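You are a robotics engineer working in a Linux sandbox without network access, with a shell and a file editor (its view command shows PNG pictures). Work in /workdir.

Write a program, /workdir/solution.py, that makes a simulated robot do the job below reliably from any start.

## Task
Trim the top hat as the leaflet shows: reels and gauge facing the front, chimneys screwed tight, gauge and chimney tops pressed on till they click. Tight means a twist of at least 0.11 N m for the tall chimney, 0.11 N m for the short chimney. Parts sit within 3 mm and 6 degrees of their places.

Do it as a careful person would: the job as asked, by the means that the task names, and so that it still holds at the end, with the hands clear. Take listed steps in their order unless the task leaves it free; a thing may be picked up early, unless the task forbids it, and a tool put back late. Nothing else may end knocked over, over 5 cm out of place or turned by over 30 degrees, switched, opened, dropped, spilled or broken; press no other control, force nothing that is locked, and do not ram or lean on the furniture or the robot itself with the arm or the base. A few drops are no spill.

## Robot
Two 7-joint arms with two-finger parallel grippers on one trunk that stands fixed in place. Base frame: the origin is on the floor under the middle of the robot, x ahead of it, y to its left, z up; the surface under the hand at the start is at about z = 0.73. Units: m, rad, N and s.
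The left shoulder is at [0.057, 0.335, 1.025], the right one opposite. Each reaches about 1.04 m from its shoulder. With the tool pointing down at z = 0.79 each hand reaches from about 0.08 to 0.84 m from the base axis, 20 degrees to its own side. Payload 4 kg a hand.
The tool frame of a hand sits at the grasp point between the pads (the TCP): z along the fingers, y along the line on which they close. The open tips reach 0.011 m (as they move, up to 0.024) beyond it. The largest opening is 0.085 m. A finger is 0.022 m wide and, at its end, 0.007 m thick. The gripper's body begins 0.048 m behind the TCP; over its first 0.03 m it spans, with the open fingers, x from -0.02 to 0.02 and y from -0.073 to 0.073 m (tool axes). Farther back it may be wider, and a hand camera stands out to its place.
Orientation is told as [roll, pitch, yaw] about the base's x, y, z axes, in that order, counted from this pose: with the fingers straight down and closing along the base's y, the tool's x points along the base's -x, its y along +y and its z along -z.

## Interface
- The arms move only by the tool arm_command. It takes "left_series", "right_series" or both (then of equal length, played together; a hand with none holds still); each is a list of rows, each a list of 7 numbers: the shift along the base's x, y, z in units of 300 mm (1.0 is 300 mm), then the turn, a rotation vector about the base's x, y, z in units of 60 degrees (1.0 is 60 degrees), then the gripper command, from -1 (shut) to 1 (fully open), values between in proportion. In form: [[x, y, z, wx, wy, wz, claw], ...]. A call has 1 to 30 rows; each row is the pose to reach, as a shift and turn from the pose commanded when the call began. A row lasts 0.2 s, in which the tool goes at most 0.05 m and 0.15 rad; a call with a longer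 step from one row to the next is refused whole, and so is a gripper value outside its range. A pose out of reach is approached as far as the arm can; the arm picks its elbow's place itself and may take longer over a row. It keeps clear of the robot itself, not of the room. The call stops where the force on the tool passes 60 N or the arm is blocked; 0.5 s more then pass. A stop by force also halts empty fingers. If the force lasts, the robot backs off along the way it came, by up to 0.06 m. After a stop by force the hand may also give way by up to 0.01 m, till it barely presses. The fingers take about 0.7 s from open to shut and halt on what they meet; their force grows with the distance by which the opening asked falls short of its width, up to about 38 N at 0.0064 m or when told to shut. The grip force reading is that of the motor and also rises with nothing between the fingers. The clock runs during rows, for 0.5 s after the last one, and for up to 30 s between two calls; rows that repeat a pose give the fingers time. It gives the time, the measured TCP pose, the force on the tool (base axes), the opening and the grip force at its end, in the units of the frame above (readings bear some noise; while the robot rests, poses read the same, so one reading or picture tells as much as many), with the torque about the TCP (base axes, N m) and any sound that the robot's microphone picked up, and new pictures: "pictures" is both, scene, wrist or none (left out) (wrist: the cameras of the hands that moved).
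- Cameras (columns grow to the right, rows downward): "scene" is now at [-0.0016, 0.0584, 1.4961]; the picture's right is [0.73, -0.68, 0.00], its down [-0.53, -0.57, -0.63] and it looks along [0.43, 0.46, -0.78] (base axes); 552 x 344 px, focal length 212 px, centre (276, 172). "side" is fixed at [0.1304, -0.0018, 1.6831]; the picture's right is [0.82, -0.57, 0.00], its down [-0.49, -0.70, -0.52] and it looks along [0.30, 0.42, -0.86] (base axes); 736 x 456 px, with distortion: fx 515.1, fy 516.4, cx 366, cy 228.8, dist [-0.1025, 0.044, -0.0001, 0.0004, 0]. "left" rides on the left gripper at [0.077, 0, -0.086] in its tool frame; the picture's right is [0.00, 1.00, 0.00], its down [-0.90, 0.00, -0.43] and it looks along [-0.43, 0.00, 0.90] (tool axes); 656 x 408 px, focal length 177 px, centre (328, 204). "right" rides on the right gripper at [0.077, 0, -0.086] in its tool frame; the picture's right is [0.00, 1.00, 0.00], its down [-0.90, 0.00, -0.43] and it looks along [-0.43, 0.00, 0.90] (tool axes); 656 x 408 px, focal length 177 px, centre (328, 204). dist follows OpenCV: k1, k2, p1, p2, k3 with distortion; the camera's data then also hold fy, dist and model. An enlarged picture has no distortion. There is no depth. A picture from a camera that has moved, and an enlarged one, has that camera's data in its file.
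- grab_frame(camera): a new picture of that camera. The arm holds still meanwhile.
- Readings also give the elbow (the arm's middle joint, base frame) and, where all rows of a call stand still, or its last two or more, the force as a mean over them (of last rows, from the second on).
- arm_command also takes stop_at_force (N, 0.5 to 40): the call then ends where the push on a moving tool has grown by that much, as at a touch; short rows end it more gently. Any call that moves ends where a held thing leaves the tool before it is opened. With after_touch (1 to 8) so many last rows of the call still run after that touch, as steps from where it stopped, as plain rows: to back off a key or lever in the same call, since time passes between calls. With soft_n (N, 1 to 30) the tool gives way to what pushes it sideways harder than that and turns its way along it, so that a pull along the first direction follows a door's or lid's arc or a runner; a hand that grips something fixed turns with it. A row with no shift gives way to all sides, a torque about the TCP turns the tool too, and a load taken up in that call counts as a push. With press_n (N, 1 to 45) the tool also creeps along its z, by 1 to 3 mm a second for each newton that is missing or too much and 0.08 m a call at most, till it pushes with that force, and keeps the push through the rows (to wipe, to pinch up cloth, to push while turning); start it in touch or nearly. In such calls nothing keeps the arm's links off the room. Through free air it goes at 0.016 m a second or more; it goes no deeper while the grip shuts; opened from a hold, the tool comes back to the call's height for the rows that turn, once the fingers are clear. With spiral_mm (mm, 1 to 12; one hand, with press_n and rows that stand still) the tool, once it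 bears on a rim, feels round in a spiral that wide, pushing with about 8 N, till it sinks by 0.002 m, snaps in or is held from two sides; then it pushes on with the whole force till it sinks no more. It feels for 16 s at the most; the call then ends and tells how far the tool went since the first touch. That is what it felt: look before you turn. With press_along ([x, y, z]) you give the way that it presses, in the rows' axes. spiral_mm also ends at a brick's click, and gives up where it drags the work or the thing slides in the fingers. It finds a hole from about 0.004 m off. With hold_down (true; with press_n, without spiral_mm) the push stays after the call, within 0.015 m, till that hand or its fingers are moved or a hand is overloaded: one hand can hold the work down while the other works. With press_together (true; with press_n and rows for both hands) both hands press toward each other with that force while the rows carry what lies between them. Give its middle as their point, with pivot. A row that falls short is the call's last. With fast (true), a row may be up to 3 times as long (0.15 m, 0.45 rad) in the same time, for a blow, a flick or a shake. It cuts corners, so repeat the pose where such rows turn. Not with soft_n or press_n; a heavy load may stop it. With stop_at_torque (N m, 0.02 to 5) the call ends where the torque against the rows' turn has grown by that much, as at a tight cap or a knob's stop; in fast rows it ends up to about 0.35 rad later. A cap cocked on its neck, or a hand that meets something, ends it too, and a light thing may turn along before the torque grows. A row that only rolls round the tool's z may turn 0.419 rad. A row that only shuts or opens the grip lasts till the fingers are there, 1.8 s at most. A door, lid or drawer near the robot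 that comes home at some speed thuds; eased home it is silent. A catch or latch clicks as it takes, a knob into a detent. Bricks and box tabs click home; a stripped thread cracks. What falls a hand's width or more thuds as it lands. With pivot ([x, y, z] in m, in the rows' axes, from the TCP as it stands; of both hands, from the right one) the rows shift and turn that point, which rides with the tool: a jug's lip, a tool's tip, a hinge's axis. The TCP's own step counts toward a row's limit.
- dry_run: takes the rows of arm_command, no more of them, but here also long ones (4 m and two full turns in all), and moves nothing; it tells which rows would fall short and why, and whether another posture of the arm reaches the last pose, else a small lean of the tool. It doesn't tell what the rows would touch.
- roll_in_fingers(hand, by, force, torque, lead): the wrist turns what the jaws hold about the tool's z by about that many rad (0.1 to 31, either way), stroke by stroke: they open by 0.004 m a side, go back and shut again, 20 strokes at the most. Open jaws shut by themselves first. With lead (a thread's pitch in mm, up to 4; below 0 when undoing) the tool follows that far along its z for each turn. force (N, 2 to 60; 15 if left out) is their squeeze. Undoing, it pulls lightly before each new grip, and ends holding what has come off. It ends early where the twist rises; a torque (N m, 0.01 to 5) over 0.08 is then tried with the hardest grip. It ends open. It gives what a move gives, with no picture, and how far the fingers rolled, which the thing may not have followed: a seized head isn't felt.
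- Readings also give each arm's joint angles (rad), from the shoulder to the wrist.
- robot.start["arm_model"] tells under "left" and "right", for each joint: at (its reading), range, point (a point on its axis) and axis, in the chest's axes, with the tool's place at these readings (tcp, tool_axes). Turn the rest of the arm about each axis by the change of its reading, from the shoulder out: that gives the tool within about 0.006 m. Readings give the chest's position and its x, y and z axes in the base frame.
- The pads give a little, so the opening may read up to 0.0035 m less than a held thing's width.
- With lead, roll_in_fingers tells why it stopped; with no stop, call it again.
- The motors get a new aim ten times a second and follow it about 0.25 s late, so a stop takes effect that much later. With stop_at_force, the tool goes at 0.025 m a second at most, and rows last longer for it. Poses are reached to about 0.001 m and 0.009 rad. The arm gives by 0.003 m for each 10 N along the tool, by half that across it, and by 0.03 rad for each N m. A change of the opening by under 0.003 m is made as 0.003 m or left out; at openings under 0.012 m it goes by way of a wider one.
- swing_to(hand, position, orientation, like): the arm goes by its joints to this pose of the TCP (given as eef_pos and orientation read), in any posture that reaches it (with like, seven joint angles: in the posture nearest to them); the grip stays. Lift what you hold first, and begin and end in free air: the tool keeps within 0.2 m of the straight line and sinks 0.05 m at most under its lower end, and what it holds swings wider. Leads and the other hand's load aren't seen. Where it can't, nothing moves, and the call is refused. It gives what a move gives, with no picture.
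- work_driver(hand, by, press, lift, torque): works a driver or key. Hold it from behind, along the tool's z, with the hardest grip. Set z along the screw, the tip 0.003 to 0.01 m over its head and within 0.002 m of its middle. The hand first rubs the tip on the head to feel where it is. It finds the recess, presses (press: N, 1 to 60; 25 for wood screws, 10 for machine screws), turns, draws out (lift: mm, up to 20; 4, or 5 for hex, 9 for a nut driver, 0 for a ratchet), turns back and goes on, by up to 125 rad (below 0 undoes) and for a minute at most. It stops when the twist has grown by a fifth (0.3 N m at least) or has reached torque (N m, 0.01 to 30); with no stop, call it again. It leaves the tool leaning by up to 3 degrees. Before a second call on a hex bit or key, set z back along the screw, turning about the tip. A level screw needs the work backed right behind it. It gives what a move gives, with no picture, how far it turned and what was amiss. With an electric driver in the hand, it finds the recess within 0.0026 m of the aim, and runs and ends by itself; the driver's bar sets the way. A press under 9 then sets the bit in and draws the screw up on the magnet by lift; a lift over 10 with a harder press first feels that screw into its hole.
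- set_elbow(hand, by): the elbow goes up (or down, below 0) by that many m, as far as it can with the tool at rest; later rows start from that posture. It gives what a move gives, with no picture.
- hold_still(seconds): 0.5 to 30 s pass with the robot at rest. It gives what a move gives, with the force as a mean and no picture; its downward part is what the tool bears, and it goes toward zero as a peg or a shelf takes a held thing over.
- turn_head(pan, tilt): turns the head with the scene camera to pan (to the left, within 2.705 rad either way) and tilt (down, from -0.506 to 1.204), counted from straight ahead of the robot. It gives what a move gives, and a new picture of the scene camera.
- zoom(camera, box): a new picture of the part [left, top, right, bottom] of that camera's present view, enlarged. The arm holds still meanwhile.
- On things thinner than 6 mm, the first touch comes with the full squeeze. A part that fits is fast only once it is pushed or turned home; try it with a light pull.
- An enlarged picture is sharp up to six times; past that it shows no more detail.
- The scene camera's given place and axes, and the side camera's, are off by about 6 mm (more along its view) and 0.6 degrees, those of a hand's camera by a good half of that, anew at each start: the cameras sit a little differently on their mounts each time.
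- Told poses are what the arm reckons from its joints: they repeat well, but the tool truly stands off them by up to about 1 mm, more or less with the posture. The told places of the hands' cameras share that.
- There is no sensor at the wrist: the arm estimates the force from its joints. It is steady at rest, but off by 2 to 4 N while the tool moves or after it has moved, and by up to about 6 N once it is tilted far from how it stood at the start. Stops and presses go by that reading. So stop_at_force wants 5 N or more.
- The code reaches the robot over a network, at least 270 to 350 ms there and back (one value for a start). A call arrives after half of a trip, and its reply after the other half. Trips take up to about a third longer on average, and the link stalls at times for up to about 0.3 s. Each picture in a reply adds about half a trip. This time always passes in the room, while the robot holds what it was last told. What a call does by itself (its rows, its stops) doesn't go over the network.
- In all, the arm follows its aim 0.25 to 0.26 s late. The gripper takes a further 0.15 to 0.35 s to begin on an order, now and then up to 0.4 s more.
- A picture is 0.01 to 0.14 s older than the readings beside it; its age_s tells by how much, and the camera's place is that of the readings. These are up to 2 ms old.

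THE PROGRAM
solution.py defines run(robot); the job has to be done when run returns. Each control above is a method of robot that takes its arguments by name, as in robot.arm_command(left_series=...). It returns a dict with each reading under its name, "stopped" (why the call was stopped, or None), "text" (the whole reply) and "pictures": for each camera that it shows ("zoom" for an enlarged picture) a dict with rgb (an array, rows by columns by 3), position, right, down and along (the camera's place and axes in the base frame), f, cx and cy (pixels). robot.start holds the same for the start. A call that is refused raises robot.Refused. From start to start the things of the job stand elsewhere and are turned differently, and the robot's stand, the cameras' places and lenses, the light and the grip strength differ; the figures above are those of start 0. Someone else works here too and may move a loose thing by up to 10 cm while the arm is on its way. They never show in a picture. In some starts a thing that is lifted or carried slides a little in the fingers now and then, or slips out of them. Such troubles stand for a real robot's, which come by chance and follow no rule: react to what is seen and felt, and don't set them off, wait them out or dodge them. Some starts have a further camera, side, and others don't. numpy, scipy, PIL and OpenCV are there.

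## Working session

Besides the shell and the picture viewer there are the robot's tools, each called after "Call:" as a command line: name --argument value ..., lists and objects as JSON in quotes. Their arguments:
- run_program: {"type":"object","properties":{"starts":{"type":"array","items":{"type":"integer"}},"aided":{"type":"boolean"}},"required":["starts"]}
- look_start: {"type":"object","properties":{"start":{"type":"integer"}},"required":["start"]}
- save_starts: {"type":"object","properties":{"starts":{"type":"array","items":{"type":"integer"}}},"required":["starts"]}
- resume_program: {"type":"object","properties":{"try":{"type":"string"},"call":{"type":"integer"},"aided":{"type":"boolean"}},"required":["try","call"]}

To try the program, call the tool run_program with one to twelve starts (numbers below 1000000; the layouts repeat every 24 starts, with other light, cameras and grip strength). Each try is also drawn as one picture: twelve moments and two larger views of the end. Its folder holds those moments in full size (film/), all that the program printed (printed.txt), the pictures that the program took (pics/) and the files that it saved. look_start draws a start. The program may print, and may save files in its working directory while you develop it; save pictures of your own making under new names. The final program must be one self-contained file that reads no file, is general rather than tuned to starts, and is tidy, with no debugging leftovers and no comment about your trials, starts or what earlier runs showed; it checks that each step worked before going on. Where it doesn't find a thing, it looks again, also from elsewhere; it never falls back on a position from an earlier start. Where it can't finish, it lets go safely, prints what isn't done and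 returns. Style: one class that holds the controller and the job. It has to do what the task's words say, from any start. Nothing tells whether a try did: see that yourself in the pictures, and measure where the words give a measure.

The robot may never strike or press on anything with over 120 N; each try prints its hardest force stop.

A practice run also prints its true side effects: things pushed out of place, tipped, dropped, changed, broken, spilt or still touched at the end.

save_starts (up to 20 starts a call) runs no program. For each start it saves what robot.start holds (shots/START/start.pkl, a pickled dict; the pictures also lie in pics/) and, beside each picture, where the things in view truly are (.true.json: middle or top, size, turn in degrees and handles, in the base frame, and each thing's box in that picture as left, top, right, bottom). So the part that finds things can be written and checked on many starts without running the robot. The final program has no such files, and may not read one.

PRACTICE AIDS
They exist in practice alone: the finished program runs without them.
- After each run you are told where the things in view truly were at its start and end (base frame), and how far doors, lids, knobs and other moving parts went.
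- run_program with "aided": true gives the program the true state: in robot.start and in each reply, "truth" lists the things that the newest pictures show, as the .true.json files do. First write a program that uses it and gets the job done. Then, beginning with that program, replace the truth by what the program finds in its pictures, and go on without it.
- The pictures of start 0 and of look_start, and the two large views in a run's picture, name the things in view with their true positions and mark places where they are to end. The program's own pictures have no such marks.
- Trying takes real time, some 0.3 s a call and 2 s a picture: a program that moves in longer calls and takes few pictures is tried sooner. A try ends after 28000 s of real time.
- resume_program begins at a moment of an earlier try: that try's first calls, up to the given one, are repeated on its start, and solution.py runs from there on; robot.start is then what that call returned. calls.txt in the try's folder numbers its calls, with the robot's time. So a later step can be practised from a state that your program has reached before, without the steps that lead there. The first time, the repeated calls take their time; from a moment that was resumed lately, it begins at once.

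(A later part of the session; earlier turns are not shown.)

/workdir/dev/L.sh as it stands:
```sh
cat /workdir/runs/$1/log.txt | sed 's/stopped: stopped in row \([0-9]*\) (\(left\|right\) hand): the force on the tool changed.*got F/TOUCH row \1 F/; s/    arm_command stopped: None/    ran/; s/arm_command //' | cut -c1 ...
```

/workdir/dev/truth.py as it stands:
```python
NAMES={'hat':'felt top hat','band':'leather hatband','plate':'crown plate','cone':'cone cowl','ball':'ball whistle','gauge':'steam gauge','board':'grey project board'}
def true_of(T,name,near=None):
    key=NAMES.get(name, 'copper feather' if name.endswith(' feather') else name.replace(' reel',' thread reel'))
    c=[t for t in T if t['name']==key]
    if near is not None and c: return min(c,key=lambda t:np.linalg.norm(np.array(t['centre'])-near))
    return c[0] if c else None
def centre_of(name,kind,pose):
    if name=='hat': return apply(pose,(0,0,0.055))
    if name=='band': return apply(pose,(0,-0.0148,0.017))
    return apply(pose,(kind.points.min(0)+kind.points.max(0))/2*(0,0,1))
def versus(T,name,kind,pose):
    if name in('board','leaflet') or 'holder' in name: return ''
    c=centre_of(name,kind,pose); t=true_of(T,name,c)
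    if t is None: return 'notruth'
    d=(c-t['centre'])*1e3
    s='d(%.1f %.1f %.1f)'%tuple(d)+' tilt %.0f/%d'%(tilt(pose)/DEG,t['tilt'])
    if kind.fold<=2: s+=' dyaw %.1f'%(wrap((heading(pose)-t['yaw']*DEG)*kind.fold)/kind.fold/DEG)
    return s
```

```bash
cd /workdir; cat src/s3_kit.py; cat src/s5_see.py
```

```text
# ---------------------------------------------------------------- the kit (mm and degrees)

TABLE, BOARD_TOP = 0.730, 0.739
UPRIGHT = turn(X * 90 * DEG)
PEGS = [polar(114, angle) for angle in (-142, -116, -90, -64, -38)]
TUBES = [polar(102, angle) for angle in (38, 142)]
STUDS = [at(34, 15.7), at(-34, 15.7)]
BOSS = at(0, -22)
PAD_SPOTS = [(0, 4, 0.0), (0, 8, 0.05), (0, 12, 0.15), (0, 16, 0.4), (0, 19, 0.8), (6, 20, 1.5), (-6, 20, 1.5)]
PAD_EDGES = [(5.5, 16.5, 0.0), (-5.5, 16.5, 0.0)]


def handle(frame, width, pitches, azimuths=(0,), cost=0.0, spots=PAD_SPOTS):
    """Ways to pinch a part across `width`: (tool pose in the part's frame, width, cost) for each."""
    return [(frame @ at(0, 0, 0, azimuth) @ turn(Y * pitch * DEG) @ at(0, 0, 0, flip) @ FINGERS_DOWN
             @ at(-across, 0, -deep), width * MM, cost + extra)
            for azimuth, pitch, flip, (across, deep, extra) in itertools.product(azimuths, pitches, (0, 180), spots)]


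def shape(solids, holds=(), fold=1, rests=((0, 0),), mark=(0, 0, 0), holder=None, drags=()):
    """A kind of thing.

    fold: how many turns about its axis look alike; rests: (tilt, roll) of the ways it lies on a table;
    mark: its most striking spot; holder: the stand in which it is kept upright;
    drags: further holds that are too weak to lift it by.
    """
    lifts, holds = np.arange(len(holds) + len(drags)) < len(holds), [*holds, *drags]
    points = skin(solids, 6 * MM) if max(solid.size for solid in solids) < 0.12 else np.zeros((1, 3))
    twins = np.array([at(0, 0, 0, 360 * k / fold) for k in range(fold)])
    lying = [turn(Y * tipped * DEG) @ turn(Z * roll * DEG) @ at(*-np.array(mark)) for tipped, roll in rests]
    return Record(solids=solids, points=points, fold=fold, twins=twins, holder=holder, mark=np.array(mark) * MM,
                  rests=[raised(rest, -apply(rest, points)[:, 2].min()) for rest in lying],
                  grasps=np.array([twins @ hold[0] for hold in holds]), lifts=lifts,
                  widths=np.array([hold[1] for hold in holds]), costs=np.array([hold[2] for hold in holds]))


def chimney(height):
    flange = height - 12.2
    solids = [rod(13.75, 0, 16.7, "brass"), rod(10.75, 16.7, flange, "copper", rims="none"),
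              rod(13, flange, flange + 3, "copper"), rod(4.8, flange + 3, height, "copper")]
    holds = handle(at(0, 0, 11), 27.5, ANY_PITCH) + handle(at(0, 0, flange), 26, ANY_PITCH, cost=1.0)
    return shape(solids, holds, 24, [(0, 0), (90.8, 0)], (0, 0, height * 0.4))


ANY_PITCH, STEEP, FLATTER, ANY_SIDE = range(0, 136, 15), range(0, 51, 10), range(0, 61, 10), range(0, 360, 15)
TAB = [(-21, -9.5), (-21, 9.5)] + [9.5 * polar(1, angle)[:2, 0] for angle in range(-90, 91, 30)]
BLADE = [(side * half, z) for side in (-1, 1)
         for half, z in ((2, 43), (9, 53), (13, 72), (12.5, 90), (8.5, 108), (0, 122))]

BOARD = shape([box((-430, 430), (-165, 165), (-9, 0), "wood"), box((-900, 900), (-200, 700), (-60, -9))])
CARD = shape([box((-210, 210), (0, 305), (-1.5, 0), "paper", at(0, 0, 1) @ turn(X * 60 * DEG)),
              box((-210, 210), (0, 193), (0, 2), "paper")])
HAT = shape([rod(140, 0, 4, None), rod(89.5, 4, 90, "felt", top=85, rims="top"), rod(82, 90, 91.5, None),
             *(rod(4, 91.5, 109.2, "brass", frame=stud, rims="none") for stud in STUDS),
             *(rod(4, 109.2, 110, "brass", top=3.2, frame=stud, rims="top") for stud in STUDS)])
BAND = shape([rod(93, 0, 34, "leather", bore=90), *(rod(2.7, 2.5, 28, "brass", frame=peg) for peg in PEGS),
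              *(slab(TAB, 0, 2.5, "brass", peg) for peg in PEGS),
              *(rod(7.3, 0, 34, "brass", bore=5.4, frame=tube) for tube in TUBES)],
             [hold for angle in (-129, -103, -77, -51) for pitch in (15, 20, 25, 30, 40, 50, 58) for hold in
              handle(polar(111, angle, 15), 56.7, [pitch], spots=[(0, 8.2 + pitch / 8.5, 0.3 * (pitch < 20))])],
             drags=[hold for angle in range(-165, 180, 15) for hold in
                    handle(polar(91.5, angle, 26) @ at(0, 0, 0, 90), 3, FLATTER, (0, 180), 1.0, PAD_EDGES)]
             + [hold for tube in TUBES for hold in
                handle(raised(tube, 22 * MM), 14.6, FLATTER[2:], (-10, 0, 10), 1.5, PAD_EDGES)])
PLATE = shape([box((-52, 52), (-38, 38), (0, 4), "brass"), rod(10, 4, 19, "brass", bore=5.5, frame=BOSS),
               *(rod(5, 4, 4.1, "hole", frame=at(x, 20), rims="top") for x in (-34, 34))],
              handle(raised(BOSS, 14 * MM), 20, STEEP, ANY_SIDE, spots=PAD_SPOTS[3:]), mark=(0, -22, 12))
REEL = shape([rod(13.9, 0, 2, "wood", bore=3.3), rod(13.2, 2, 34, "thread", rims="none"),
              rod(13.9, 34, 36, "wood", bore=3.3)],
             handle(at(0, 0, 18), 27.5, ANY_PITCH), 24, [(0, 0), (90, 0)], (0, 0, 18))
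SHORT, TALL = chimney(46), chimney(68)
CONE = shape([rod(9, 0, 12.5, "brass"), rod(17, 12.5, 13.8, "brass"), rod(17, 13.8, 24, "brass", top=1.5, rims="none")],
             handle(at(0, 0, 13), 34, range(0, 166, 15)), 24, [(0, 0), (57, 0), (144, 0)], (0, 0, 12))
BALL = shape([rod(9, 0, 10, "steel"), sphere(11, 15.5, "steel")],
             handle(at(0, 0, 15), 22, ANY_PITCH), 24, [(0, 0), (85, 0)], (0, 0, 13))
DIAL = at(0, 0, 41) @ UPRIGHT
LOW_HOLDER, HIGH_HOLDER = (shape([rod(11, 0, height, "wood", bore=4.5)], fold=24) for height in (12, 22))
GAUGE = shape([rod(4, 0, 16, "brass"), rod(6.5, 16, 23, "brass"), rod(19, -5.7, 5.7, "brass", frame=DIAL, rims="none"),
               rod(17.7, -7, 7, "brass", frame=DIAL)],
              handle(at(0, 0, 41), 14, FLATTER, (0, 180)) + handle(at(0, 0, 41), 38, ANY_PITCH, (90, 270), 2.6)
              + [hold for angle in (-60, -40, -20, 20, 40, 60) for hold in
                 handle(at(0, 0, 41) @ turn(Y * angle * DEG), 38, range(60, 121, 15), (90, 270), 3.1, PAD_SPOTS[3:5])],
              rests=[(90, 90), (90, -90)], mark=(0, 0, 38), holder=LOW_HOLDER)
FEATHER = shape([rod(3.8, 0, 28, "brass"), rod(7, 28, 39, "brass"), rod(7, 39, 43, "brass", top=2, rims="none"),
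                 slab(BLADE, -1.2, 1.2, "copper", UPRIGHT)],
                handle(at(0, 0, 103), 2.4, range(0, 61, 10), spots=PAD_SPOTS[:4])
                + handle(at(0, 0, 33.5), 14, (45, 60, 75, 90), (90,), 2.0),
                2, [(90, 90)], (0, 0, 34), HIGH_HOLDER)


def seat(kind, carrier, pose, entry, joint=None):
    """A part's place on its carrier, how far it slides on (mm) and how it is made fast."""
    return Record(shape=kind, carrier=carrier, pose=pose, entry=entry * MM, joint=joint)


COLOURS = ("red", "yellow", "green", "blue", "purple")
LEAFLET = {
    "band": seat(BAND, "hat", at(0, 0, 4), 88),
    **{colour + " reel": seat(REEL, "band", raised(peg, 2.5 * MM), 25.5) for colour, peg in zip(COLOURS, PEGS)},
    "plate": seat(PLATE, "hat", at(0, -4.3, 91.5), 18.5),
    "short chimney": seat(SHORT, "hat", raised(STUDS[0], 95.5 * MM), 14.5, "screw"),
    "tall chimney": seat(TALL, "hat", raised(STUDS[1], 95.5 * MM), 14.5, "screw"),
    "cone": seat(CONE, "tall chimney", at(0, 0, 58.5), 9.5, "click"),
    "ball": seat(BALL, "short chimney", at(0, 0, 36.5), 9.5, "click"),
    "gauge": seat(GAUGE, "plate", raised(BOSS, 4 * MM), 15, "click"),
    "right feather": seat(FEATHER, "band", TUBES[0] @ at(0, 0, 6, 90), 28),
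    "left feather": seat(FEATHER, "band", TUBES[1] @ at(0, 0, 6, 90), 28),
}
KIT = {**{name: place.shape for name, place in LEAFLET.items()},
       "gauge holder": LOW_HOLDER, "first feather holder": HIGH_HOLDER, "second feather holder": HIGH_HOLDER}
# ---------------------------------------------------------------- pictures

REACHES = (6, 4, 2.5, 1.5, 1.5)


def camera_pose(picture):
    pose = shift(picture["position"])
    pose[:3, :3] = Rotation.from_matrix(np.column_stack([picture[k] for k in ("right", "down", "along")])).as_matrix()
    return pose


def make_view(picture, camera, screens=()):
    """A picture with its camera's pose and the fields that searches read, blank where the screens stand."""
    rgb = picture["rgb"]
    view = Record(rgb=rgb, camera=camera, f=picture["f"], centre=np.array([picture["cx"], picture["cy"]]) - 0.5,
                  size=np.array(rgb.shape[1::-1]), screens=screens, smaller={})
    smooth = cv2.GaussianBlur(np.log(rgb.astype(np.float32) + 30), (0, 0), 0.9)
    gx, gy = (cv2.Sobel(smooth, cv2.CV_32F, *order, scale=1 / 8) for order in ((1, 0), (0, 1)))
    xx, yy, xy = (np.sum(product, 2) for product in (gx * gx, gy * gy, gx * gy))
    view.noise = max(float(np.percentile(xx + yy, 40)), 2e-5)
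    view.gradient = np.dstack([xx - yy, 2 * xy, xx + yy])
    for solid in screens:
        hull = cv2.convexHull(np.int32(project(view, surface(solid, 0.02)) + 0.5))
        cv2.fillConvexPoly(view.gradient, hull, (0, 0, 0))
        cv2.polylines(view.gradient, [hull], True, (0, 0, 0), int(view.f / 90) + 4)
    view.grain = view.gradient[..., :2] / (view.gradient[..., 2:] + 12 * view.noise)
    return view


def reduced(view, point, pixel):
    """The view, made smaller till a pixel covers about that length at the point."""
    factor = round(2 * pixel * view.f / np.linalg.norm(point - view.camera[:3, 3])) / 2
    if factor <= 1:
        return view
    if factor not in view.smaller:
        cx, cy = (view.centre + 0.5) / factor
        rgb = cv2.resize(view.rgb, None, fx=1 / factor, fy=1 / factor, interpolation=cv2.INTER_AREA)
        view.smaller[factor] = make_view(dict(rgb=rgb, f=view.f / factor, cx=cx, cy=cy), view.camera, view.screens)
    return view.smaller[factor]


def project(view, points, camera=None):
    camera = view.camera if camera is None else camera
    q = (points - camera[:3, 3]) @ camera[:3, :3]
    return view.centre + view.f * q[..., :2] / np.maximum(q[..., 2:], 1e-3)


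def inside(view, pixels, border=3):
    return np.all((pixels > border) & (pixels < view.size - 1 - border), -1)


def in_sight(view, points, screens, margin=0.15 * MM):
    return inside(view, project(view, points)) & ~hidden([*screens, *view.screens], points, view.camera[:3, 3], margin)


def sample(field, pixels):
    grid = pixels.astype(np.float32).reshape(-1, pixels.shape[-2], 2)
    return cv2.remap(field, grid, None, cv2.INTER_LINEAR).reshape(*pixels.shape[:-1], -1)


def seen_edges(view, solids, pose, pitch, screens=()):
    """Visible edge points about `pitch` pixels apart, their pixels and the edges' normals there."""
    eye, solids = view.camera[:3, 3], placed(solids, pose)
    spacing = pitch * np.linalg.norm(solids[-1].middle - eye) / view.f
    points, directions = edges(solids, eye, spacing, [*view.screens, *screens])
    pixels = project(view, points)
    tangent = unit(project(view, points + directions * 1e-4) - pixels)
    return points, pixels, tangent[:, ::-1] * (1, -1)


def doubled(normals):
    return np.column_stack([normals[:, 0] ** 2 - normals[:, 1] ** 2, 2 * normals[:, 0] * normals[:, 1]])


def match_edges(view, pixels, normals, reach):
    """For each edge point the offset along its normal of the picture's likeliest edge, and its quality."""
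    steps = np.arange(-int(2 * reach) - 2, int(2 * reach) + 3)
    g = sample(view.gradient, pixels[:, None] + steps[:, None] * normals[:, None])
    aligned = np.sum(g[..., :2] * doubled(normals)[:, None], -1)
    strength = np.sqrt(np.maximum(aligned + g[..., 2], 0))
    before, here, after = strength[:, :-2], strength[:, 1:-1], strength[:, 2:]
    quality = np.maximum(aligned / (g[..., 2] + 12 * view.noise), 0)[:, 1:-1] ** 2
    quality *= (here >= before) & (here > after)
    best = np.argmax(quality * here ** 0.3 * np.exp(-0.5 * (steps[1:-1] / reach) ** 2), 1)
    rows = np.arange(len(best))
    a, b, c = before[rows, best], here[rows, best], after[rows, best]
    return steps[1:-1][best] + np.clip(0.5 * (a - c) / (a - 2 * b + c - 1e-12), -0.5, 0.5), quality[rows, best]


def fit_edges(views, solids, model, spread, screens=(), reaches=REACHES):
    """Finds the parameters with which the solids' edges lie on the pictures' edges.

    model(parameters) gives the solids' pose and each view's camera; `spread` is how far each
    parameter is likely to be from zero. Returns the parameters and the share of edges that fit.
    """
    spread, x = np.array(spread), np.zeros(len(spread))
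    share = 0.0
    for reach in reaches:
        pose, cameras = model(x * spread)
        matches = []
        for k, camera in enumerate(cameras):
            view = Record(**{**vars(views[k]), "camera": camera})
            points, pixels, normals = seen_edges(view, solids, pose, 4, screens)
            keep = inside(view, pixels, 2 * reach + 3)
            keep[keep] = view.gradient[np.int32(pixels[keep, 1]), np.int32(pixels[keep, 0]), 2] > 0
            if keep.sum() >= 12:
                offset, quality = match_edges(view, pixels[keep], normals[keep], reach)
                goal = pixels[keep] + offset[:, None] * normals[keep]
                matches.append((k, apply(inverse(pose), points[keep]), goal, normals[keep], quality))
        if not matches:
            return x * spread, 0.0
        quality = np.concatenate([match[-1] for match in matches])

        def misfit(x):
            pose, cameras = model(x * spread)
            return np.concatenate([np.sum((project(views[k], apply(pose, points), cameras[k]) - goal) * normals, 1)
                                   for k, points, goal, normals, _ in matches])

        error = misfit(x)
        slope = np.column_stack([(misfit(x + 1e-3 * e) - error) * 1e3 for e in np.eye(len(x))])
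        step = np.zeros(len(x))
        for _ in range(6):
            weight = 0.15 * quality / (1 + ((error + slope @ step) / (0.6 * reach)) ** 2) ** 2
            step = -np.linalg.solve(slope.T @ (slope * weight[:, None]) + np.eye(len(x)),
                                    slope.T @ (weight * error) + x)
        x = x + step
        share = np.mean(np.sqrt(quality) * np.exp(-0.5 * (misfit(x) / 1.3) ** 2))
    return x * spread, share


def fit_pose(views, solids, pose, spread, screens=(), reaches=REACHES):
    """Refines a pose; `spread` is the doubt about its shift and its turn. Views may disagree by a little."""
    views = [reduced(view, apply(pose, solids[-1].middle), 0.45 * MM) for view in views]

    def model(x):
        slips = np.reshape(x[6:], (-1, 2)) if len(views) > 1 else [(0, 0)]
        return nudge(pose, x[:6]), [view.camera @ shift(*slip, 0) for view, slip in zip(views, slips)]

    spread = [*spread, *[0.6 * MM] * (2 * len(views) * (len(views) > 1))]
    step, share = fit_edges(views, solids, model, spread, screens, reaches)
    return nudge(pose, step[:6]), share


def best_fit(views, solids, poses, spread, screens=(), reaches=REACHES):
    return max((fit_pose(views, solids, pose, spread, screens, reaches) for pose in poses), key=lambda fit: fit[1])


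def grid(radius, step, axis=Z):
    """Offsets that fill a square across the axis."""
    marks = np.arange(-int(radius / step), int(radius / step) + 1) * step
    return np.stack(np.meshgrid(marks, marks), -1).reshape(-1, 2) @ np.eye(3)[axis == 0]


def search(views, solids, poses, offsets, step, screens=()):
    """How well the pictures' grain runs along the solids' edges, for each pose shifted by each offset."""
    total, count = np.zeros((2, len(poses), len(offsets)))
    for view in views:
        view = reduced(view, apply(poses[0], solids[-1].middle), step / 1.7)
        moves = np.float32(offsets @ view.camera[:3, :3])[:, None]
        for k, pose in enumerate(poses):
            points, _, normals = seen_edges(view, solids, pose, 3, screens)
            if len(points):
                q = np.float32(apply(inverse(view.camera), points)) + moves
                pixels = q[..., :2] * (view.f / np.maximum(q[..., 2:], 1e-3)) + np.float32(view.centre)
                total[k] += sample(view.grain, pixels).reshape(len(offsets), -1) @ np.float32(doubled(normals)).ravel()
                count[k] += inside(view, pixels, 0).sum(1)
    return total / (count + 0.25 * count.max() + 10)


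def turned(pose, point, swing, solids, step, axis=Z):
    """The pose turned about a point by up to `swing` either way, in turns that move the solids by a step."""
    arm = max(np.linalg.norm(np.cross(apply(pose, s.middle) - point, axis)) + 0.7 * s.size for s in solids)
    count = int(swing * arm / (1.5 * step) + 0.5)
    return [turn(axis * swing * k / max(count, 1), point) @ pose for k in range(-count, count + 1)]


def track(views, solids, poses, radius, step, spread, screens=(), axis=Z):
    """Searches round the poses, then fits; returns the best pose and the share of edges that fit."""
    offsets = grid(radius, step, axis)
    scores = search(views, solids, poses, offsets, step, screens) - 0.03 * np.linalg.norm(offsets, axis=1) / radius
    which, where = np.unravel_index(np.argmax(scores), scores.shape)
    return fit_pose(views, solids, shift(offsets[where]) @ poses[which], spread, screens)


def imprint(view, kind, pose):
    """Where a picture shows a part's edges and markings, in the part's frame, and the grain there.

    None if too little of the part shows.
    """
    view, solids = reduced(view, apply(pose, kind.mark), 0.5 * MM), placed(kind.solids, pose)
    rims, pixels, normals = seen_edges(view, kind.solids, pose, 3 if kind is BAND else 1)
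    keep = in_sight(view, rims, (), -1.5 * MM)
    if keep.sum() < 100:
        return None
    rims, normals = rims[keep], normals[keep]
    offset, quality = match_edges(view, pixels[keep], normals, 2.5)
    depth = apply(inverse(view.camera), rims)[:, 2]
    rims += ((offset * depth / view.f)[:, None] * normals) @ view.camera[:3, :2].T
    faces = skin(solids, (1.2 if kind is BAND else 0.6) * MM)
    faces = faces[in_sight(view, faces, solids) & in_sight(view, faces, (), -1.5 * MM)]
    faces = faces[np.unique(np.round(project(view, faces)), axis=0, return_index=True)[1]]
    grain = sample(view.grain, project(view, faces)[:, None])[:, 0]
    best = np.argsort(-np.linalg.norm(grain, axis=1))[:min(500, len(faces) // 2)]
    return Record(points=apply(inverse(pose), np.vstack([rims, faces[best]])),
                  grain=np.vstack([doubled(normals) * quality[:, None], grain[best]]))


def follow(view, kind, marks, known, pivot):
    """The pose to which a held part has slid or swivelled between the pads, by where its imprint fits."""
    view = reduced(view, apply(known, kind.mark), 0.5 * MM)

    def fits(pose, offsets):
        pixels = project(view, apply(pose, marks.points) + offsets[:, None])
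        return sample(view.grain, pixels).reshape(len(offsets), -1) @ marks.grain.ravel() / np.sum(marks.grain ** 2)

    pose, still = known, np.zeros((1, 3))
    for radius, step, swing in ((14 * MM, 0.7 * MM, (6 if kind is BAND else 25) * DEG), (MM, 0.2 * MM, 1.5 * DEG)):
        offsets, options = grid(radius, step, Y), turned(pose, pivot, swing, kind.solids, step, Y)
        merit = np.array([fits(option, offsets) - 0.2 * np.linalg.norm(difference(pose, option)[1])
                          for option in options])
        which, where = np.unravel_index(np.argmax(merit - 8 * np.linalg.norm(offsets, axis=1)), merit.shape)
        pose = shift(offsets[where]) @ options[which]
    slide = np.linalg.norm(apply(pose, kind.mark) - apply(known, kind.mark))
    return pose if fits(pose, still) > max(fits(known, still) + min(0.08 + 15 * slide, 0.2), 0.42) else known
```

```bash
cd /workdir; cat src/s6_find.py; sed -n 284,315p src/s7_job.py; cat dev/c22.py; cat dev/c52.py; cat dev/lib.py
```

```text
# ---------------------------------------------------------------- finding things, and ways to move them

# Rounds of looking: places of the camera, and the spots it takes pictures of (mm on the board).
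SURVEY = [([(170, -150), (420, -30), (300, 230)], [(130, -110), (370, -110), (190, 90), (400, 90), (290, 250)]),
          ([(-200, -120), (-300, 70)], [(-320, 0)])]
# Patches of the table that are searched one by one for what is still missing then.
PATCHES = [(290, -150), (60, -160), (310, 240), (420, 0), (230, 30), (-160, -150), (-380, -120), (-320, 200),
           (520, -130), (520, 200), (0, 60), (330, 420), (-520, 60), (-330, 400)]
TABLE_TOP = box((-590, 590), (-215, 450), (-100, 100))
HEADROOM = box((-2000, 2000), (-2000, 2000), (0, 865))
HUES = {"red reel": 2, "yellow reel": 48, "green reel": 115, "blue reel": 224, "purple reel": 297}
LYING_FLAT = np.array([4 * MM, 4 * MM, 0.2 * MM, 0.1 * DEG, 0.1 * DEG, 3 * DEG])
LYING_ANYHOW = np.array([4 * MM, 4 * MM, 1.5 * MM, 4 * DEG, 4 * DEG, 4 * DEG])
SEATED = np.array([1.5 * MM, 1.5 * MM, 0.5 * MM, 1.5 * DEG, 1.5 * DEG, 3 * DEG])


def likely_hats(views):
    """The poses at which wide pictures show the outline of a hat best."""
    solids = [rod(140, 0, 5, "felt", rims="top"), HAT.solids[1]]
    offsets, found = grid(0.05, 0.008), []
    for x, y in itertools.product(np.arange(0.25, 1.1, 0.1), np.arange(-0.8, 0.9, 0.1)):
        pose = flat_pose(x, y, BOARD_TOP)
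        scores = search(views, solids, [pose], offsets, 0.008)[0]
        found.append((scores.max(), shift(offsets[scores.argmax()]) @ pose))
    poses = []
    for score, pose in sorted(found, key=lambda pair: -pair[0]):
        if score > 0.18 and all(np.linalg.norm(pose[:3, 3] - other[:3, 3]) > 0.08 for other in poses):
            poses.append(pose)
    return poses[:2]


def band_sightings(views, spots, screens):
    """Where the band may lie near the spots: (share of edges that fit, shape, pose, False)."""
    offsets, found = grid(0.04, 0.004), []
    for tile in np.concatenate([spot + grid(0.16, 0.08) for spot in spots]):
        scores = search(views, BAND.solids[:1], [shift(tile)], offsets, 0.004, screens)[0]
        found.append((scores.max(), shift(tile + offsets[scores.argmax()])))
    score, pose = max(found, key=lambda pair: pair[0])
    if score < 0.15:
        return []
    pose, _ = fit_pose(views, BAND.solids[:1], pose, LYING_FLAT, screens)
    poses = [pose @ at(0, 0, 0, yaw) for yaw in np.arange(0, 360, 1.5)]
    scores = search(views, BAND.solids[1:], poses, grid(2 * MM, 2 * MM), 2 * MM, placed(BAND.solids[:1], pose))
    pose, share = fit_pose(views, BAND.solids, poses[scores.max(1).argmax()], LYING_FLAT, screens)
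    return [(share, BAND, levelled(pose, BOARD_TOP), False)]


def peaks(points, scores, least, most):
    """The points with the highest scores, 2 cm apart at least."""
    spots, scores = [], scores.copy()
    while len(spots) < most and scores.max() > least:
        spots.append(points[scores.argmax()])
        scores[np.linalg.norm(points - spots[-1], axis=1) < 0.02] = -np.inf
    return spots


def busy_spots(views, points, known, most):
    """The points over which the pictures show edges that run every way and belong to nothing known."""
    total, count = np.zeros((2, len(points)))
    over = points + 0.014 * Z
    for view in views:
        shown = in_sight(view, over, known)
        if not shown.any():
            continue
        middle = np.median(over[shown], 0)
        view = reduced(view, middle, MM)
        grain, scale = view.grain.copy(), view.f / np.linalg.norm(middle - view.camera[:3, 3])
        pixels = project(view, edges(known, view.camera[:3, 3], 2 * MM)[0])
        for pixel in pixels[inside(view, pixels, 0)]:
            cv2.circle(grain, np.int32(pixel + 0.5).tolist(), 3, (0, 0), -1)
        grain *= np.linalg.norm(grain, axis=2, keepdims=True)
        busy = (cv2.GaussianBlur(np.linalg.norm(grain, axis=2), (0, 0), 8 * MM * scale)
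                - np.linalg.norm(cv2.GaussianBlur(grain, (0, 0), 8 * MM * scale), axis=2))
        total += shown * np.sqrt(np.maximum(sample(busy, project(view, over)[:, None])[:, 0, 0], 0))
        count += shown
    return peaks(points, total / (count + 0.3), 0.12, most)


def gleam(view, points):
    """By how much a picture is whiter at the points than anywhere on a ring of a ball's size round them."""
    white = cv2.GaussianBlur(np.log(view.rgb.min(2) + np.float32(30)), (0, 0), 2)
    ring = circle(12 * MM, 0, 6 * MM)[0] @ view.camera[:3, :3].T
    values = sample(white, project(view, points[:, None] + np.vstack([np.zeros(3), ring])))[..., 0]
    return values[:, 0] - values[:, 1:].max(1)


def gleaming_spots(views, points, known, most):
    over = points + 0.023 * Z
    scores = [np.clip(gleam(view, over), 0, 0.2) * in_sight(view, over, known, -2 * MM) for view in views]
    return peaks(points, np.sum(scores, 0), 0.05, most)


def tint(views, points, screens, normals=None, palest=256):
    """The median chroma at points of a surface, as a complex number whose angle is the hue; 0 if unseen."""
    colours = []
    for view in views:
        shown = in_sight(view, points, screens, -1.5 * MM)
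        if normals is not None:
            shown &= np.sum(unit(view.camera[:3, 3] - points) * normals, 1) > 0.25
        pixels = sample(view.rgb, project(view, points)[:, None])[shown, 0]
        colours += list(pixels[pixels.min(1) < palest])
    if len(colours) < 5:
        return 0j
    chroma = np.log(np.array(colours) + 10.0) @ np.exp(2j * np.pi / 3 * np.arange(3))
    return complex(np.median(chroma.real), np.median(chroma.imag))


def reel_name(views, pose, screens):
    """The name of the reel at a pose, after the colour of its thread; None if that isn't to be seen."""
    points = np.concatenate([circle(13 * MM, z * MM, 3 * MM)[0] for z in (10, 14, 18, 22)])
    chroma = tint(views, apply(pose, points), screens + placed(REEL.solids[::2], pose),
                  unit(points * (1, 1, 0)) @ pose[:3, :3].T)
    if abs(chroma) > 0.2:
        return min(HUES, key=lambda name: abs(wrap(np.angle(chroma) - HUES[name] * DEG)))


def stem_found(views, pose, screens):
    """The pose of a lying gauge, turned about its dial if the pictures show its stem better elsewhere."""
    dial, _ = fit_pose(views, GAUGE.solids[2:], pose, LYING_ANYHOW, screens)
    poses = [turn(Z * angle * DEG, apply(dial, DIAL[:3, 3])) @ dial for angle in range(0, 360, 3)]
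    scores = search(views, GAUGE.solids[:2], poses, grid(MM, MM), MM, screens + placed(GAUGE.solids[2:], dial))
    blocked = [clearance(apply(way, np.outer((2, 8, 14), Z) * MM), screens) < MM for way in poses]
    return best_fit(views, GAUGE.solids, [pose, poses[np.argmax(scores.max(1) - blocked)]], LYING_ANYHOW, screens)[0]


def face_forward(views, pose, screens):
    """The gauge's pose, turned about if that puts its face, known by the dark needle, where the model has it."""
    def votes(side):
        disc, total = apply(side @ DIAL, grid(9 * MM, 0.5 * MM) + 7 * MM * Z), 0.0
        for view in views:
            facing = unit(disc[0] - view.camera[:3, 3]) @ side[:3, 1]
            if facing > 0.25 and in_sight(view, disc, screens, -1.5 * MM).all():
                pixels = project(view, disc).reshape(round(len(disc) ** 0.5), -1, 2)
                light = cv2.GaussianBlur(np.log(sample(view.rgb, pixels).mean(2) + 20), (0, 0), 1)
                total += cv2.morphologyEx(light, cv2.MORPH_BLACKHAT, np.ones((11, 11)))[4:-4, 4:-4].max() - 0.48
        return total

    return max([pose, pose @ at(0, 0, 0, 180)], key=votes)


def evidence(views, kind, pose, share, screens):
    """How sure it is that a part is there, by the share of its edges that fit and by its looks.

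    The ball mirrors what is round it, so its outline is faint; its white highlight gives it away.
    """
    if kind is not BALL and kind is not CONE:
        return share
    core = apply(pose, kind.mark + 0.6 * (kind.points - kind.mark))
    chroma = tint(views, core, screens, palest=170)
    if kind is CONE:
        return share * (abs(chroma) > 0.25 and 33 * DEG < np.angle(chroma) < 70 * DEG)
    gleams = [gleam(view, core).max() for view in views if in_sight(view, core, screens).mean() > 0.7]
    return (share + 0.25) * (bool(gleams) and np.median(gleams) > 0.04 and abs(chroma) < 0.45)


def views_of(views, point):
    """From each place of the camera the picture that shows a point best."""
    views = [view for view in views if inside(view, project(view, point), 25)]
    views = sorted(views, key=lambda view: -np.max(abs(project(view, point) / view.size - 0.5)))
    return list({view.camera[:3, 3].round(2).tobytes(): view for view in views}.values())


def part_sightings(views, kinds, spot, lying, screens):
    """The best fits of the kinds at a spot: (evidence, shape, pose, whether in a holder)."""
    screens = [solid for solid in screens if np.linalg.norm(solid.middle - spot) < solid.size + 0.15]
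    views = [view for view in views_of(views, spot + 0.014 * Z) if in_sight(view, spot[None] + 0.014 * Z, screens)[0]]
    offsets, found = grid(0.022 if lying else 0.016, 0.002), []
    for kind in kinds if views else ():
        ways = [(rest, kind.solids) for rest in kind.rests if (tilt(rest) > DEG) == lying]
        if kind.holder and not lying:
            ways = [(np.eye(4), kind.holder.solids + kind.solids)]
        for rest, solids in ways:
            count = 1 if kind.fold > 2 and not lying else 48 if kind is PLATE else 24
            poses = [shift(spot) @ at(0, 0, 0, 360 * k / count) @ rest for k in range(count)]
            scores = search(views, solids, poses, offsets, 0.002, screens)
            scores[:, np.linalg.norm(offsets, axis=1) > 0.01] *= kind is not BALL
            which, where = np.unravel_index(scores.argmax(), scores.shape)
            found.append((scores.max(), kind, solids, shift(offsets[where]) @ poses[which]))
    sightings = []
    for score, kind, solids, pose in sorted(found, key=lambda entry: -entry[0])[:3]:
        if score > 0.15 or kind is BALL:
            spread = LYING_ANYHOW * (1, 1, 2, 1, 1, 1.5) if lying or kind is PLATE else LYING_FLAT * (1, 1, 1, 1, 1, 3)
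            pose = stem_found(views, pose, screens) if lying and kind is GAUGE else pose
            pose, share = fit_pose(views, solids, pose, spread, screens)
            pose = face_forward(views, pose, screens) if kind is GAUGE else pose
            shown = max(in_sight(view, apply(pose, kind.points), screens).mean() for view in views)
            share = evidence(views, kind, pose, share, screens) * min(2 * shown, 1)
            share -= 0.1 * (len(views) < 2) + 0.08 * (lying and kind is BALL)
            sightings.append((share, kind, pose, solids is not kind.solids))
    return sightings


def best_first(sightings):
    return sorted(sightings, key=lambda sighting: -sighting[0])


def first_clear(options, slack_of):
    """The first option with slack to spare, or else the one that lacks least; and its slack."""
    best = (None, -np.inf)
    for option in options:
        best = max(best, (option, slack_of(option)), key=lambda pair: pair[1])
        if best[1] >= 0:
            break
    return best


def cheapest_chain(cost, penalty=5.0, most=3):
    """The cheapest moves (from, to, hold) from node 0 to node 1, given each hold's cost at each node."""
    to_go = np.where(np.arange(len(cost)) == 1, 0.0, np.inf)
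    levels = []
    for _ in range(most if len(cost) > 2 else 1):
        arrive = cost + to_go[:, None]
        ends, leave = arrive.argmin(0), cost + arrive.min(0)
        holds, to_go = leave.argmin(1), leave.min(1) + penalty
        levels.append((ends, holds, to_go[0]))
        to_go[:2] = np.inf
    count = int(np.argmin([level[2] for level in levels]))
    if np.isinf(levels[count][2]):
        return []
    chain, node = [], 0
    for ends, holds, _ in levels[count::-1]:
        chain.append((node, ends[holds[node]], holds[node]))
        node = chain[-1][1]
    return chain


            poses = [pose for pose in poses if arm_state(self.hand, pose)[0] < 0.7
                     and clearance(apply(pose, self.body()), self.solids()) > 0.012]
            if poses:
                self.travel(poses[0])
                views.append(self.picture(top, 0.1))
                tools.append(self.tool())
        mount = self.mount[self.hand]

        def model(x):
            return nudge(hat, x[:6]), [tool @ nudge(mount, x[6:]) for tool in tools]

        spread = [*LYING_FLAT, *[4 * MM] * 3, *[0.5 * DEG] * 3]
        step, share = fit_edges(views, HAT.solids, model, spread, reaches=(20, 14, 9, *REACHES))
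        if len(views) < 2 or share < SEEN:
            self.review()
            raise Trouble("the hand's camera can't be calibrated")
        self.mount[self.hand] = nudge(mount, step[6:])
        self.update("hat", nudge(hat, step[:6]))
        self.calibrated.append(self.hand)

    def find_card(self):
        """Finds the leaflet, which stands behind the hat and in the arms' way."""
        board = self.things["board"].pose
        poses = [board @ at(x, y, -9, yaw)
                 for x in range(-200, 201, 100) for y in (200, 300) for yaw in range(-18, 19, 3)]
        for aside in (0, 0.15, -0.15):
            self.view_from(apply(board, (aside, -0.1, 0.38)), apply(board, (0, 0.2, 0.05)), 0.1)
            view = self.picture(apply(board, (0, 0.25, 0.12)), 0.3)
            pose, share = track([view], CARD.solids[:1], poses, 0.055, 0.005, 2 * LYING_FLAT, self.solids("board"))
            if share > SEEN:
                return self.note("leaflet", CARD, pose)
        raise Trouble("the leaflet can't be made out")
exec(open('/workdir/dev/lib.py').read()); exec(open('/workdir/dev/truth.py').read())
KINDS={**KIT,'hat':HAT,'board':BOARD,'leaflet':CARD}
ims=[];lab=[]
for a in sys.argv[1:]:
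    run,k=a.split(':'); d=loadv(run,int(k)); v=d['v']
    S=[s for n,(p,e) in d['things'].items() if n not in('board','leaflet',d['held'] and d['held']['name']) for s in placed(KINDS[n].solids,p)]
    if d['held']: S+=placed(KINDS[d['held']['name']].solids,d['tool']@d['held']['pose'])
    S.sort(key=lambda s:-np.linalg.norm(s.middle-v.camera[:3,3]))
    ims.append(draw(v,[(S,np.eye(4))])); lab.append(a+' f%.0f'%v.f)
sheet(ims,'dev/a.png',2,None,lab)
exec(open('/workdir/dev/lib.py').read()); exec(open('/workdir/dev/truth.py').read())
KINDS={**KIT,'hat':HAT,'board':BOARD,'leaflet':CARD}
ims=[];lab=[]
name=sys.argv[1]; half=float(sys.argv[2])*MM
for a in sys.argv[3:]:
    run,k=a.split(':'); d=loadv(run,int(k)); v=d['v']; kind=KINDS[name]
    if d['held'] and d['held']['name']==name: P=d['tool']@d['held']['pose']
    elif name in d['things']: P=d['things'][name][0]
    else: P=loadv(run,int(k)+2)['things'][name][0]
    ims.append(crop(v,apply(P,kind.mark),half,[(kind.solids,P)],300)); lab.append(a[4:]+' face z %.1f'%-P[2,1])
sheet(ims,'dev/a.png',4,None,lab)
import sys,glob,pickle,time,json
sys.path.insert(0,'/workdir/dev')
for _f in sorted(glob.glob('/workdir/src/s*.py')): exec(compile(open(_f).read(),_f,'exec'))
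from sheet import sheet
from util import load
np.set_printoptions(suppress=True,precision=4,linewidth=160)
def draw(view, items, scale=1, gamma=0.8):
    im=(255*(np.clip(view.rgb,0,255)/255)**gamma).astype(np.uint8)
    im=cv2.resize(im,None,fx=scale,fy=scale,interpolation=cv2.INTER_CUBIC)
    for solids,pose in items:
        P,px,n=seen_edges(view,solids,pose,4)
        for q in px[inside(view,px,0)]:
            x,y=((q+0.5)*scale).astype(int); im[y:y+max(1,scale//2+1),x:x+max(1,scale//2+1)]=(0,255,0)
    return im
def loadv(run,k):
    d=pickle.load(open(f'/workdir/runs/{run}/v{k:03d}.pkl','rb')); v=d['view']
    rgb=cv2.imdecode(v['png'],1); cx,cy=v['centre']+0.5
    d['v']=make_view(dict(rgb=rgb,f=v['f'],cx=cx,cy=cy),v['camera'],v['screens']); return d
def rounds(run):
    import re
    return [(int(a),int(b),h) for a,b,h in re.findall(r'round (\d+) (\d+) (\w+)',logof(run))]

import os
def logof(run):
    f=f'/workdir/runs/{run}/log.txt'; return open(f if os.path.exists(f) else f'/workdir/runs/{run}/printed.txt').read()
def crop(v,pt,half,items,size=200):
    c=project(v,pt); r=half*v.f/np.linalg.norm(pt-v.camera[:3,3])*1.15; k=size/2/r
    im=cv2.warpAffine(v.rgb,np.array([[k,0,size/2-k*c[0]],[0,k,size/2-k*c[1]]]),(size,size),flags=cv2.INTER_CUBIC)
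    for solids,pose in items:
        for q in seen_edges(v,solids,pose,5/k)[1]:
            x,y=((q-c)*k+size/2).round().astype(int)
            if 0<=x<size and 0<=y<size: im[y:y+1+size//300,x:x+1+size//300]=(0,255,255)
    return im
```

```bash
cd /workdir; ls runs | tail -12; ls runs/050_start23 | head -30; sh dev/L.sh 050_start23 220 | head -60
```

```text
046_start15
047_start12
048_start12
049_start12
050_start16
050_start17
050_start18
050_start19
050_start20
050_start21
050_start22
050_start23
calls.txt
film
film.png
log.txt
pics
printed.txt
solution.py
state_100_3244.pkl
state_115_3549.pkl
state_131_3842.pkl
state_146_4118.pkl
state_205_5721.pkl
state_213_5852.pkl
state_53_2065.pkl
state_69_2614.pkl
state_85_2958.pkl
v001.pkl
v002.pkl
v003.pkl
v004.pkl
v005.pkl
v006.pkl
v007.pkl
v008.pkl
v009.pkl
v010.pkl
v011.pkl
v012.pkl
v013.pkl
v014.pkl
[3|16] swing right [-1.84  0.48 -1.85  1.67  0.46  1.61  0.04] psi 44
[5|21] hat 
[11|35] calibrated right ['right'] [1.6 2.8 1.8] [-0.52 -0.3  -0.42] 
[13|39] card v5 0.91 [  3. 173.] 0.2
[21|63] calibrated left ['right', 'left'] [-2.3  1.7 -3.2] [-0.14 -0.23 -0.13] 
[37|84] round 9 20 right [ 130. -110.] ['band', 'red reel', 'yellow reel', 'green reel', 'blue reel']
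[41|122] close 21 22 right [255. 126.] ['band', 'yellow reel', 'short chimney', 'gauge', 'right feather']
[45|151] close 23 24 right [315. 127.] ['band', 'yellow reel', 'short chimney', 'left feather', 'second feather holder']
[49|167] close 25 26 right [336. -11.] ['band', 'yellow reel', 'short chimney']
[53|206] round 27 28 right [-320.    0.] ['band']
[53|206]   found cone  0.68
[53|206]   found green reel  0.61
[53|206]   found purple reel  0.66
[53|206]   found red reel  0.70
[53|206]   found plate  0.66
[53|206]   found tall chimney  0.63
[53|206]   found blue reel  0.57
[53|206]   found ball  0.84
[53|206]   found gauge  0.59
[53|206]   found right feather  0.55
[53|206]   found left feather  0.63
[53|206]   found short chimney  0.57
[53|206]   found yellow reel  0.65
[53|206]   found band  0.55
[53|206]   ok missing []
[53|206] BRING band
[53|206] PLAN band left lean 30/30 w 56.7  0.2s
[56|223]   locate v29 band True 0.75 0.75 moved [ 1.4 -0.3  0. ] -0.8 err 
[59|232]   grip 56.4
[60|232]   ref v30  None
[63|241]   inhand v31 SLID [-3.4  4.9 -2.8] None
[64|241]   locate v32 hat True 0.64 0.64 moved [-1.2 -0.7  0. ] 0.8 err 
[64|241]   home_in True 0.69 [1.4 1.2 0. ]
[66|258]   put: above goal [ 0.6 -1.  -0.2]
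[69|261]   locate v33 hat True 0.58 0.57 moved [1.5 0.1 0. ] -0.1 err 
[69|261]   seating v33 band True 0.73 0.73 0.45 
[69|261] BRING red reel
[69|261] PLAN red reel left lean 30/30 w 27.5  1.4s
[71|267]   locate v34 red reel True 0.96 0.96 moved [2.4 1.2 0. ] -0.0 err 
[74|273]   grip 27.6
[75|273]   ref v35 SLID [-0.1 -0.1  0. ] None
[79|284]   inhand v36 SLID [0.7 0.  0. ] None
[80|284]   locate v37 band True 0.56 0.56 0.63 moved [-0.7 -0.4  0. ] 0.0 err 
[80|284]   home_in True 0.65 [0.1 0.2 0. ]
[82|292]   put: above goal [1.3 0.7 0.3]
[85|296]   locate v38 band True 0.38 0.55 0.58 moved [2.6 1.1 0. ] 1.2 err 
[85|296]   seating v38 red reel True 0.92 0.92 0.70 
[85|296] BRING yellow reel
[85|296] PLAN yellow reel left lean 15/15 w 27.5  0.1s
[87|300]   locate v39 yellow reel True 0.89 0.89 moved [ 2.5 -0.4  0. ] -0.0 err 
[90|307]   grip 27.9
[91|307]   ref v40 SLID [-0.4 -0.1 -0. ] None
[94|312]   inhand v41  None
[95|312]   locate v42 band True 0.60 0.60 0.63 moved [ 0.8 -0.7  0. ] -0.0 err 
[95|312]   home_in True 0.60 [-0.1  0.   0. ]
[97|321]   put: above goal [ 0.6 -0.3  0.1]
[100|324]   locate v43 band True 0.58 0.58 0.56 moved [0.7 0.8 0. ] 0.4 err 
[100|324]   seating v43 yellow reel True 0.85 0.85 0.70 
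[100|324] BRING green reel
[100|324] PLAN green reel left lean 15/15 w 27.5  1.6s
```

```bash
cd /workdir; OMP_NUM_THREADS=1 python3 dev/c22.py 050_start23:60 050_start23:61 050_start23:62 050_start23:64 050_start23:65 050_start23:69; cp dev/a.png dev/b.png;  OMP_NUM_THREADS=1 python3 dev/c22.py 050_start16:161 050_start16:162 050_start16:163 050_start16:164 050_start16:165 050_start16:167 050_start16:173 050_start16:184; cat runs/050_start23/printed.txt | tail -30
```

```text
Stopped: the plate is nowhere to be seen.
Not done: plate, short chimney, tall chimney, cone, ball, gauge, right feather, left feather.
real 2310 s, sim 1171 s, pictures 138
```

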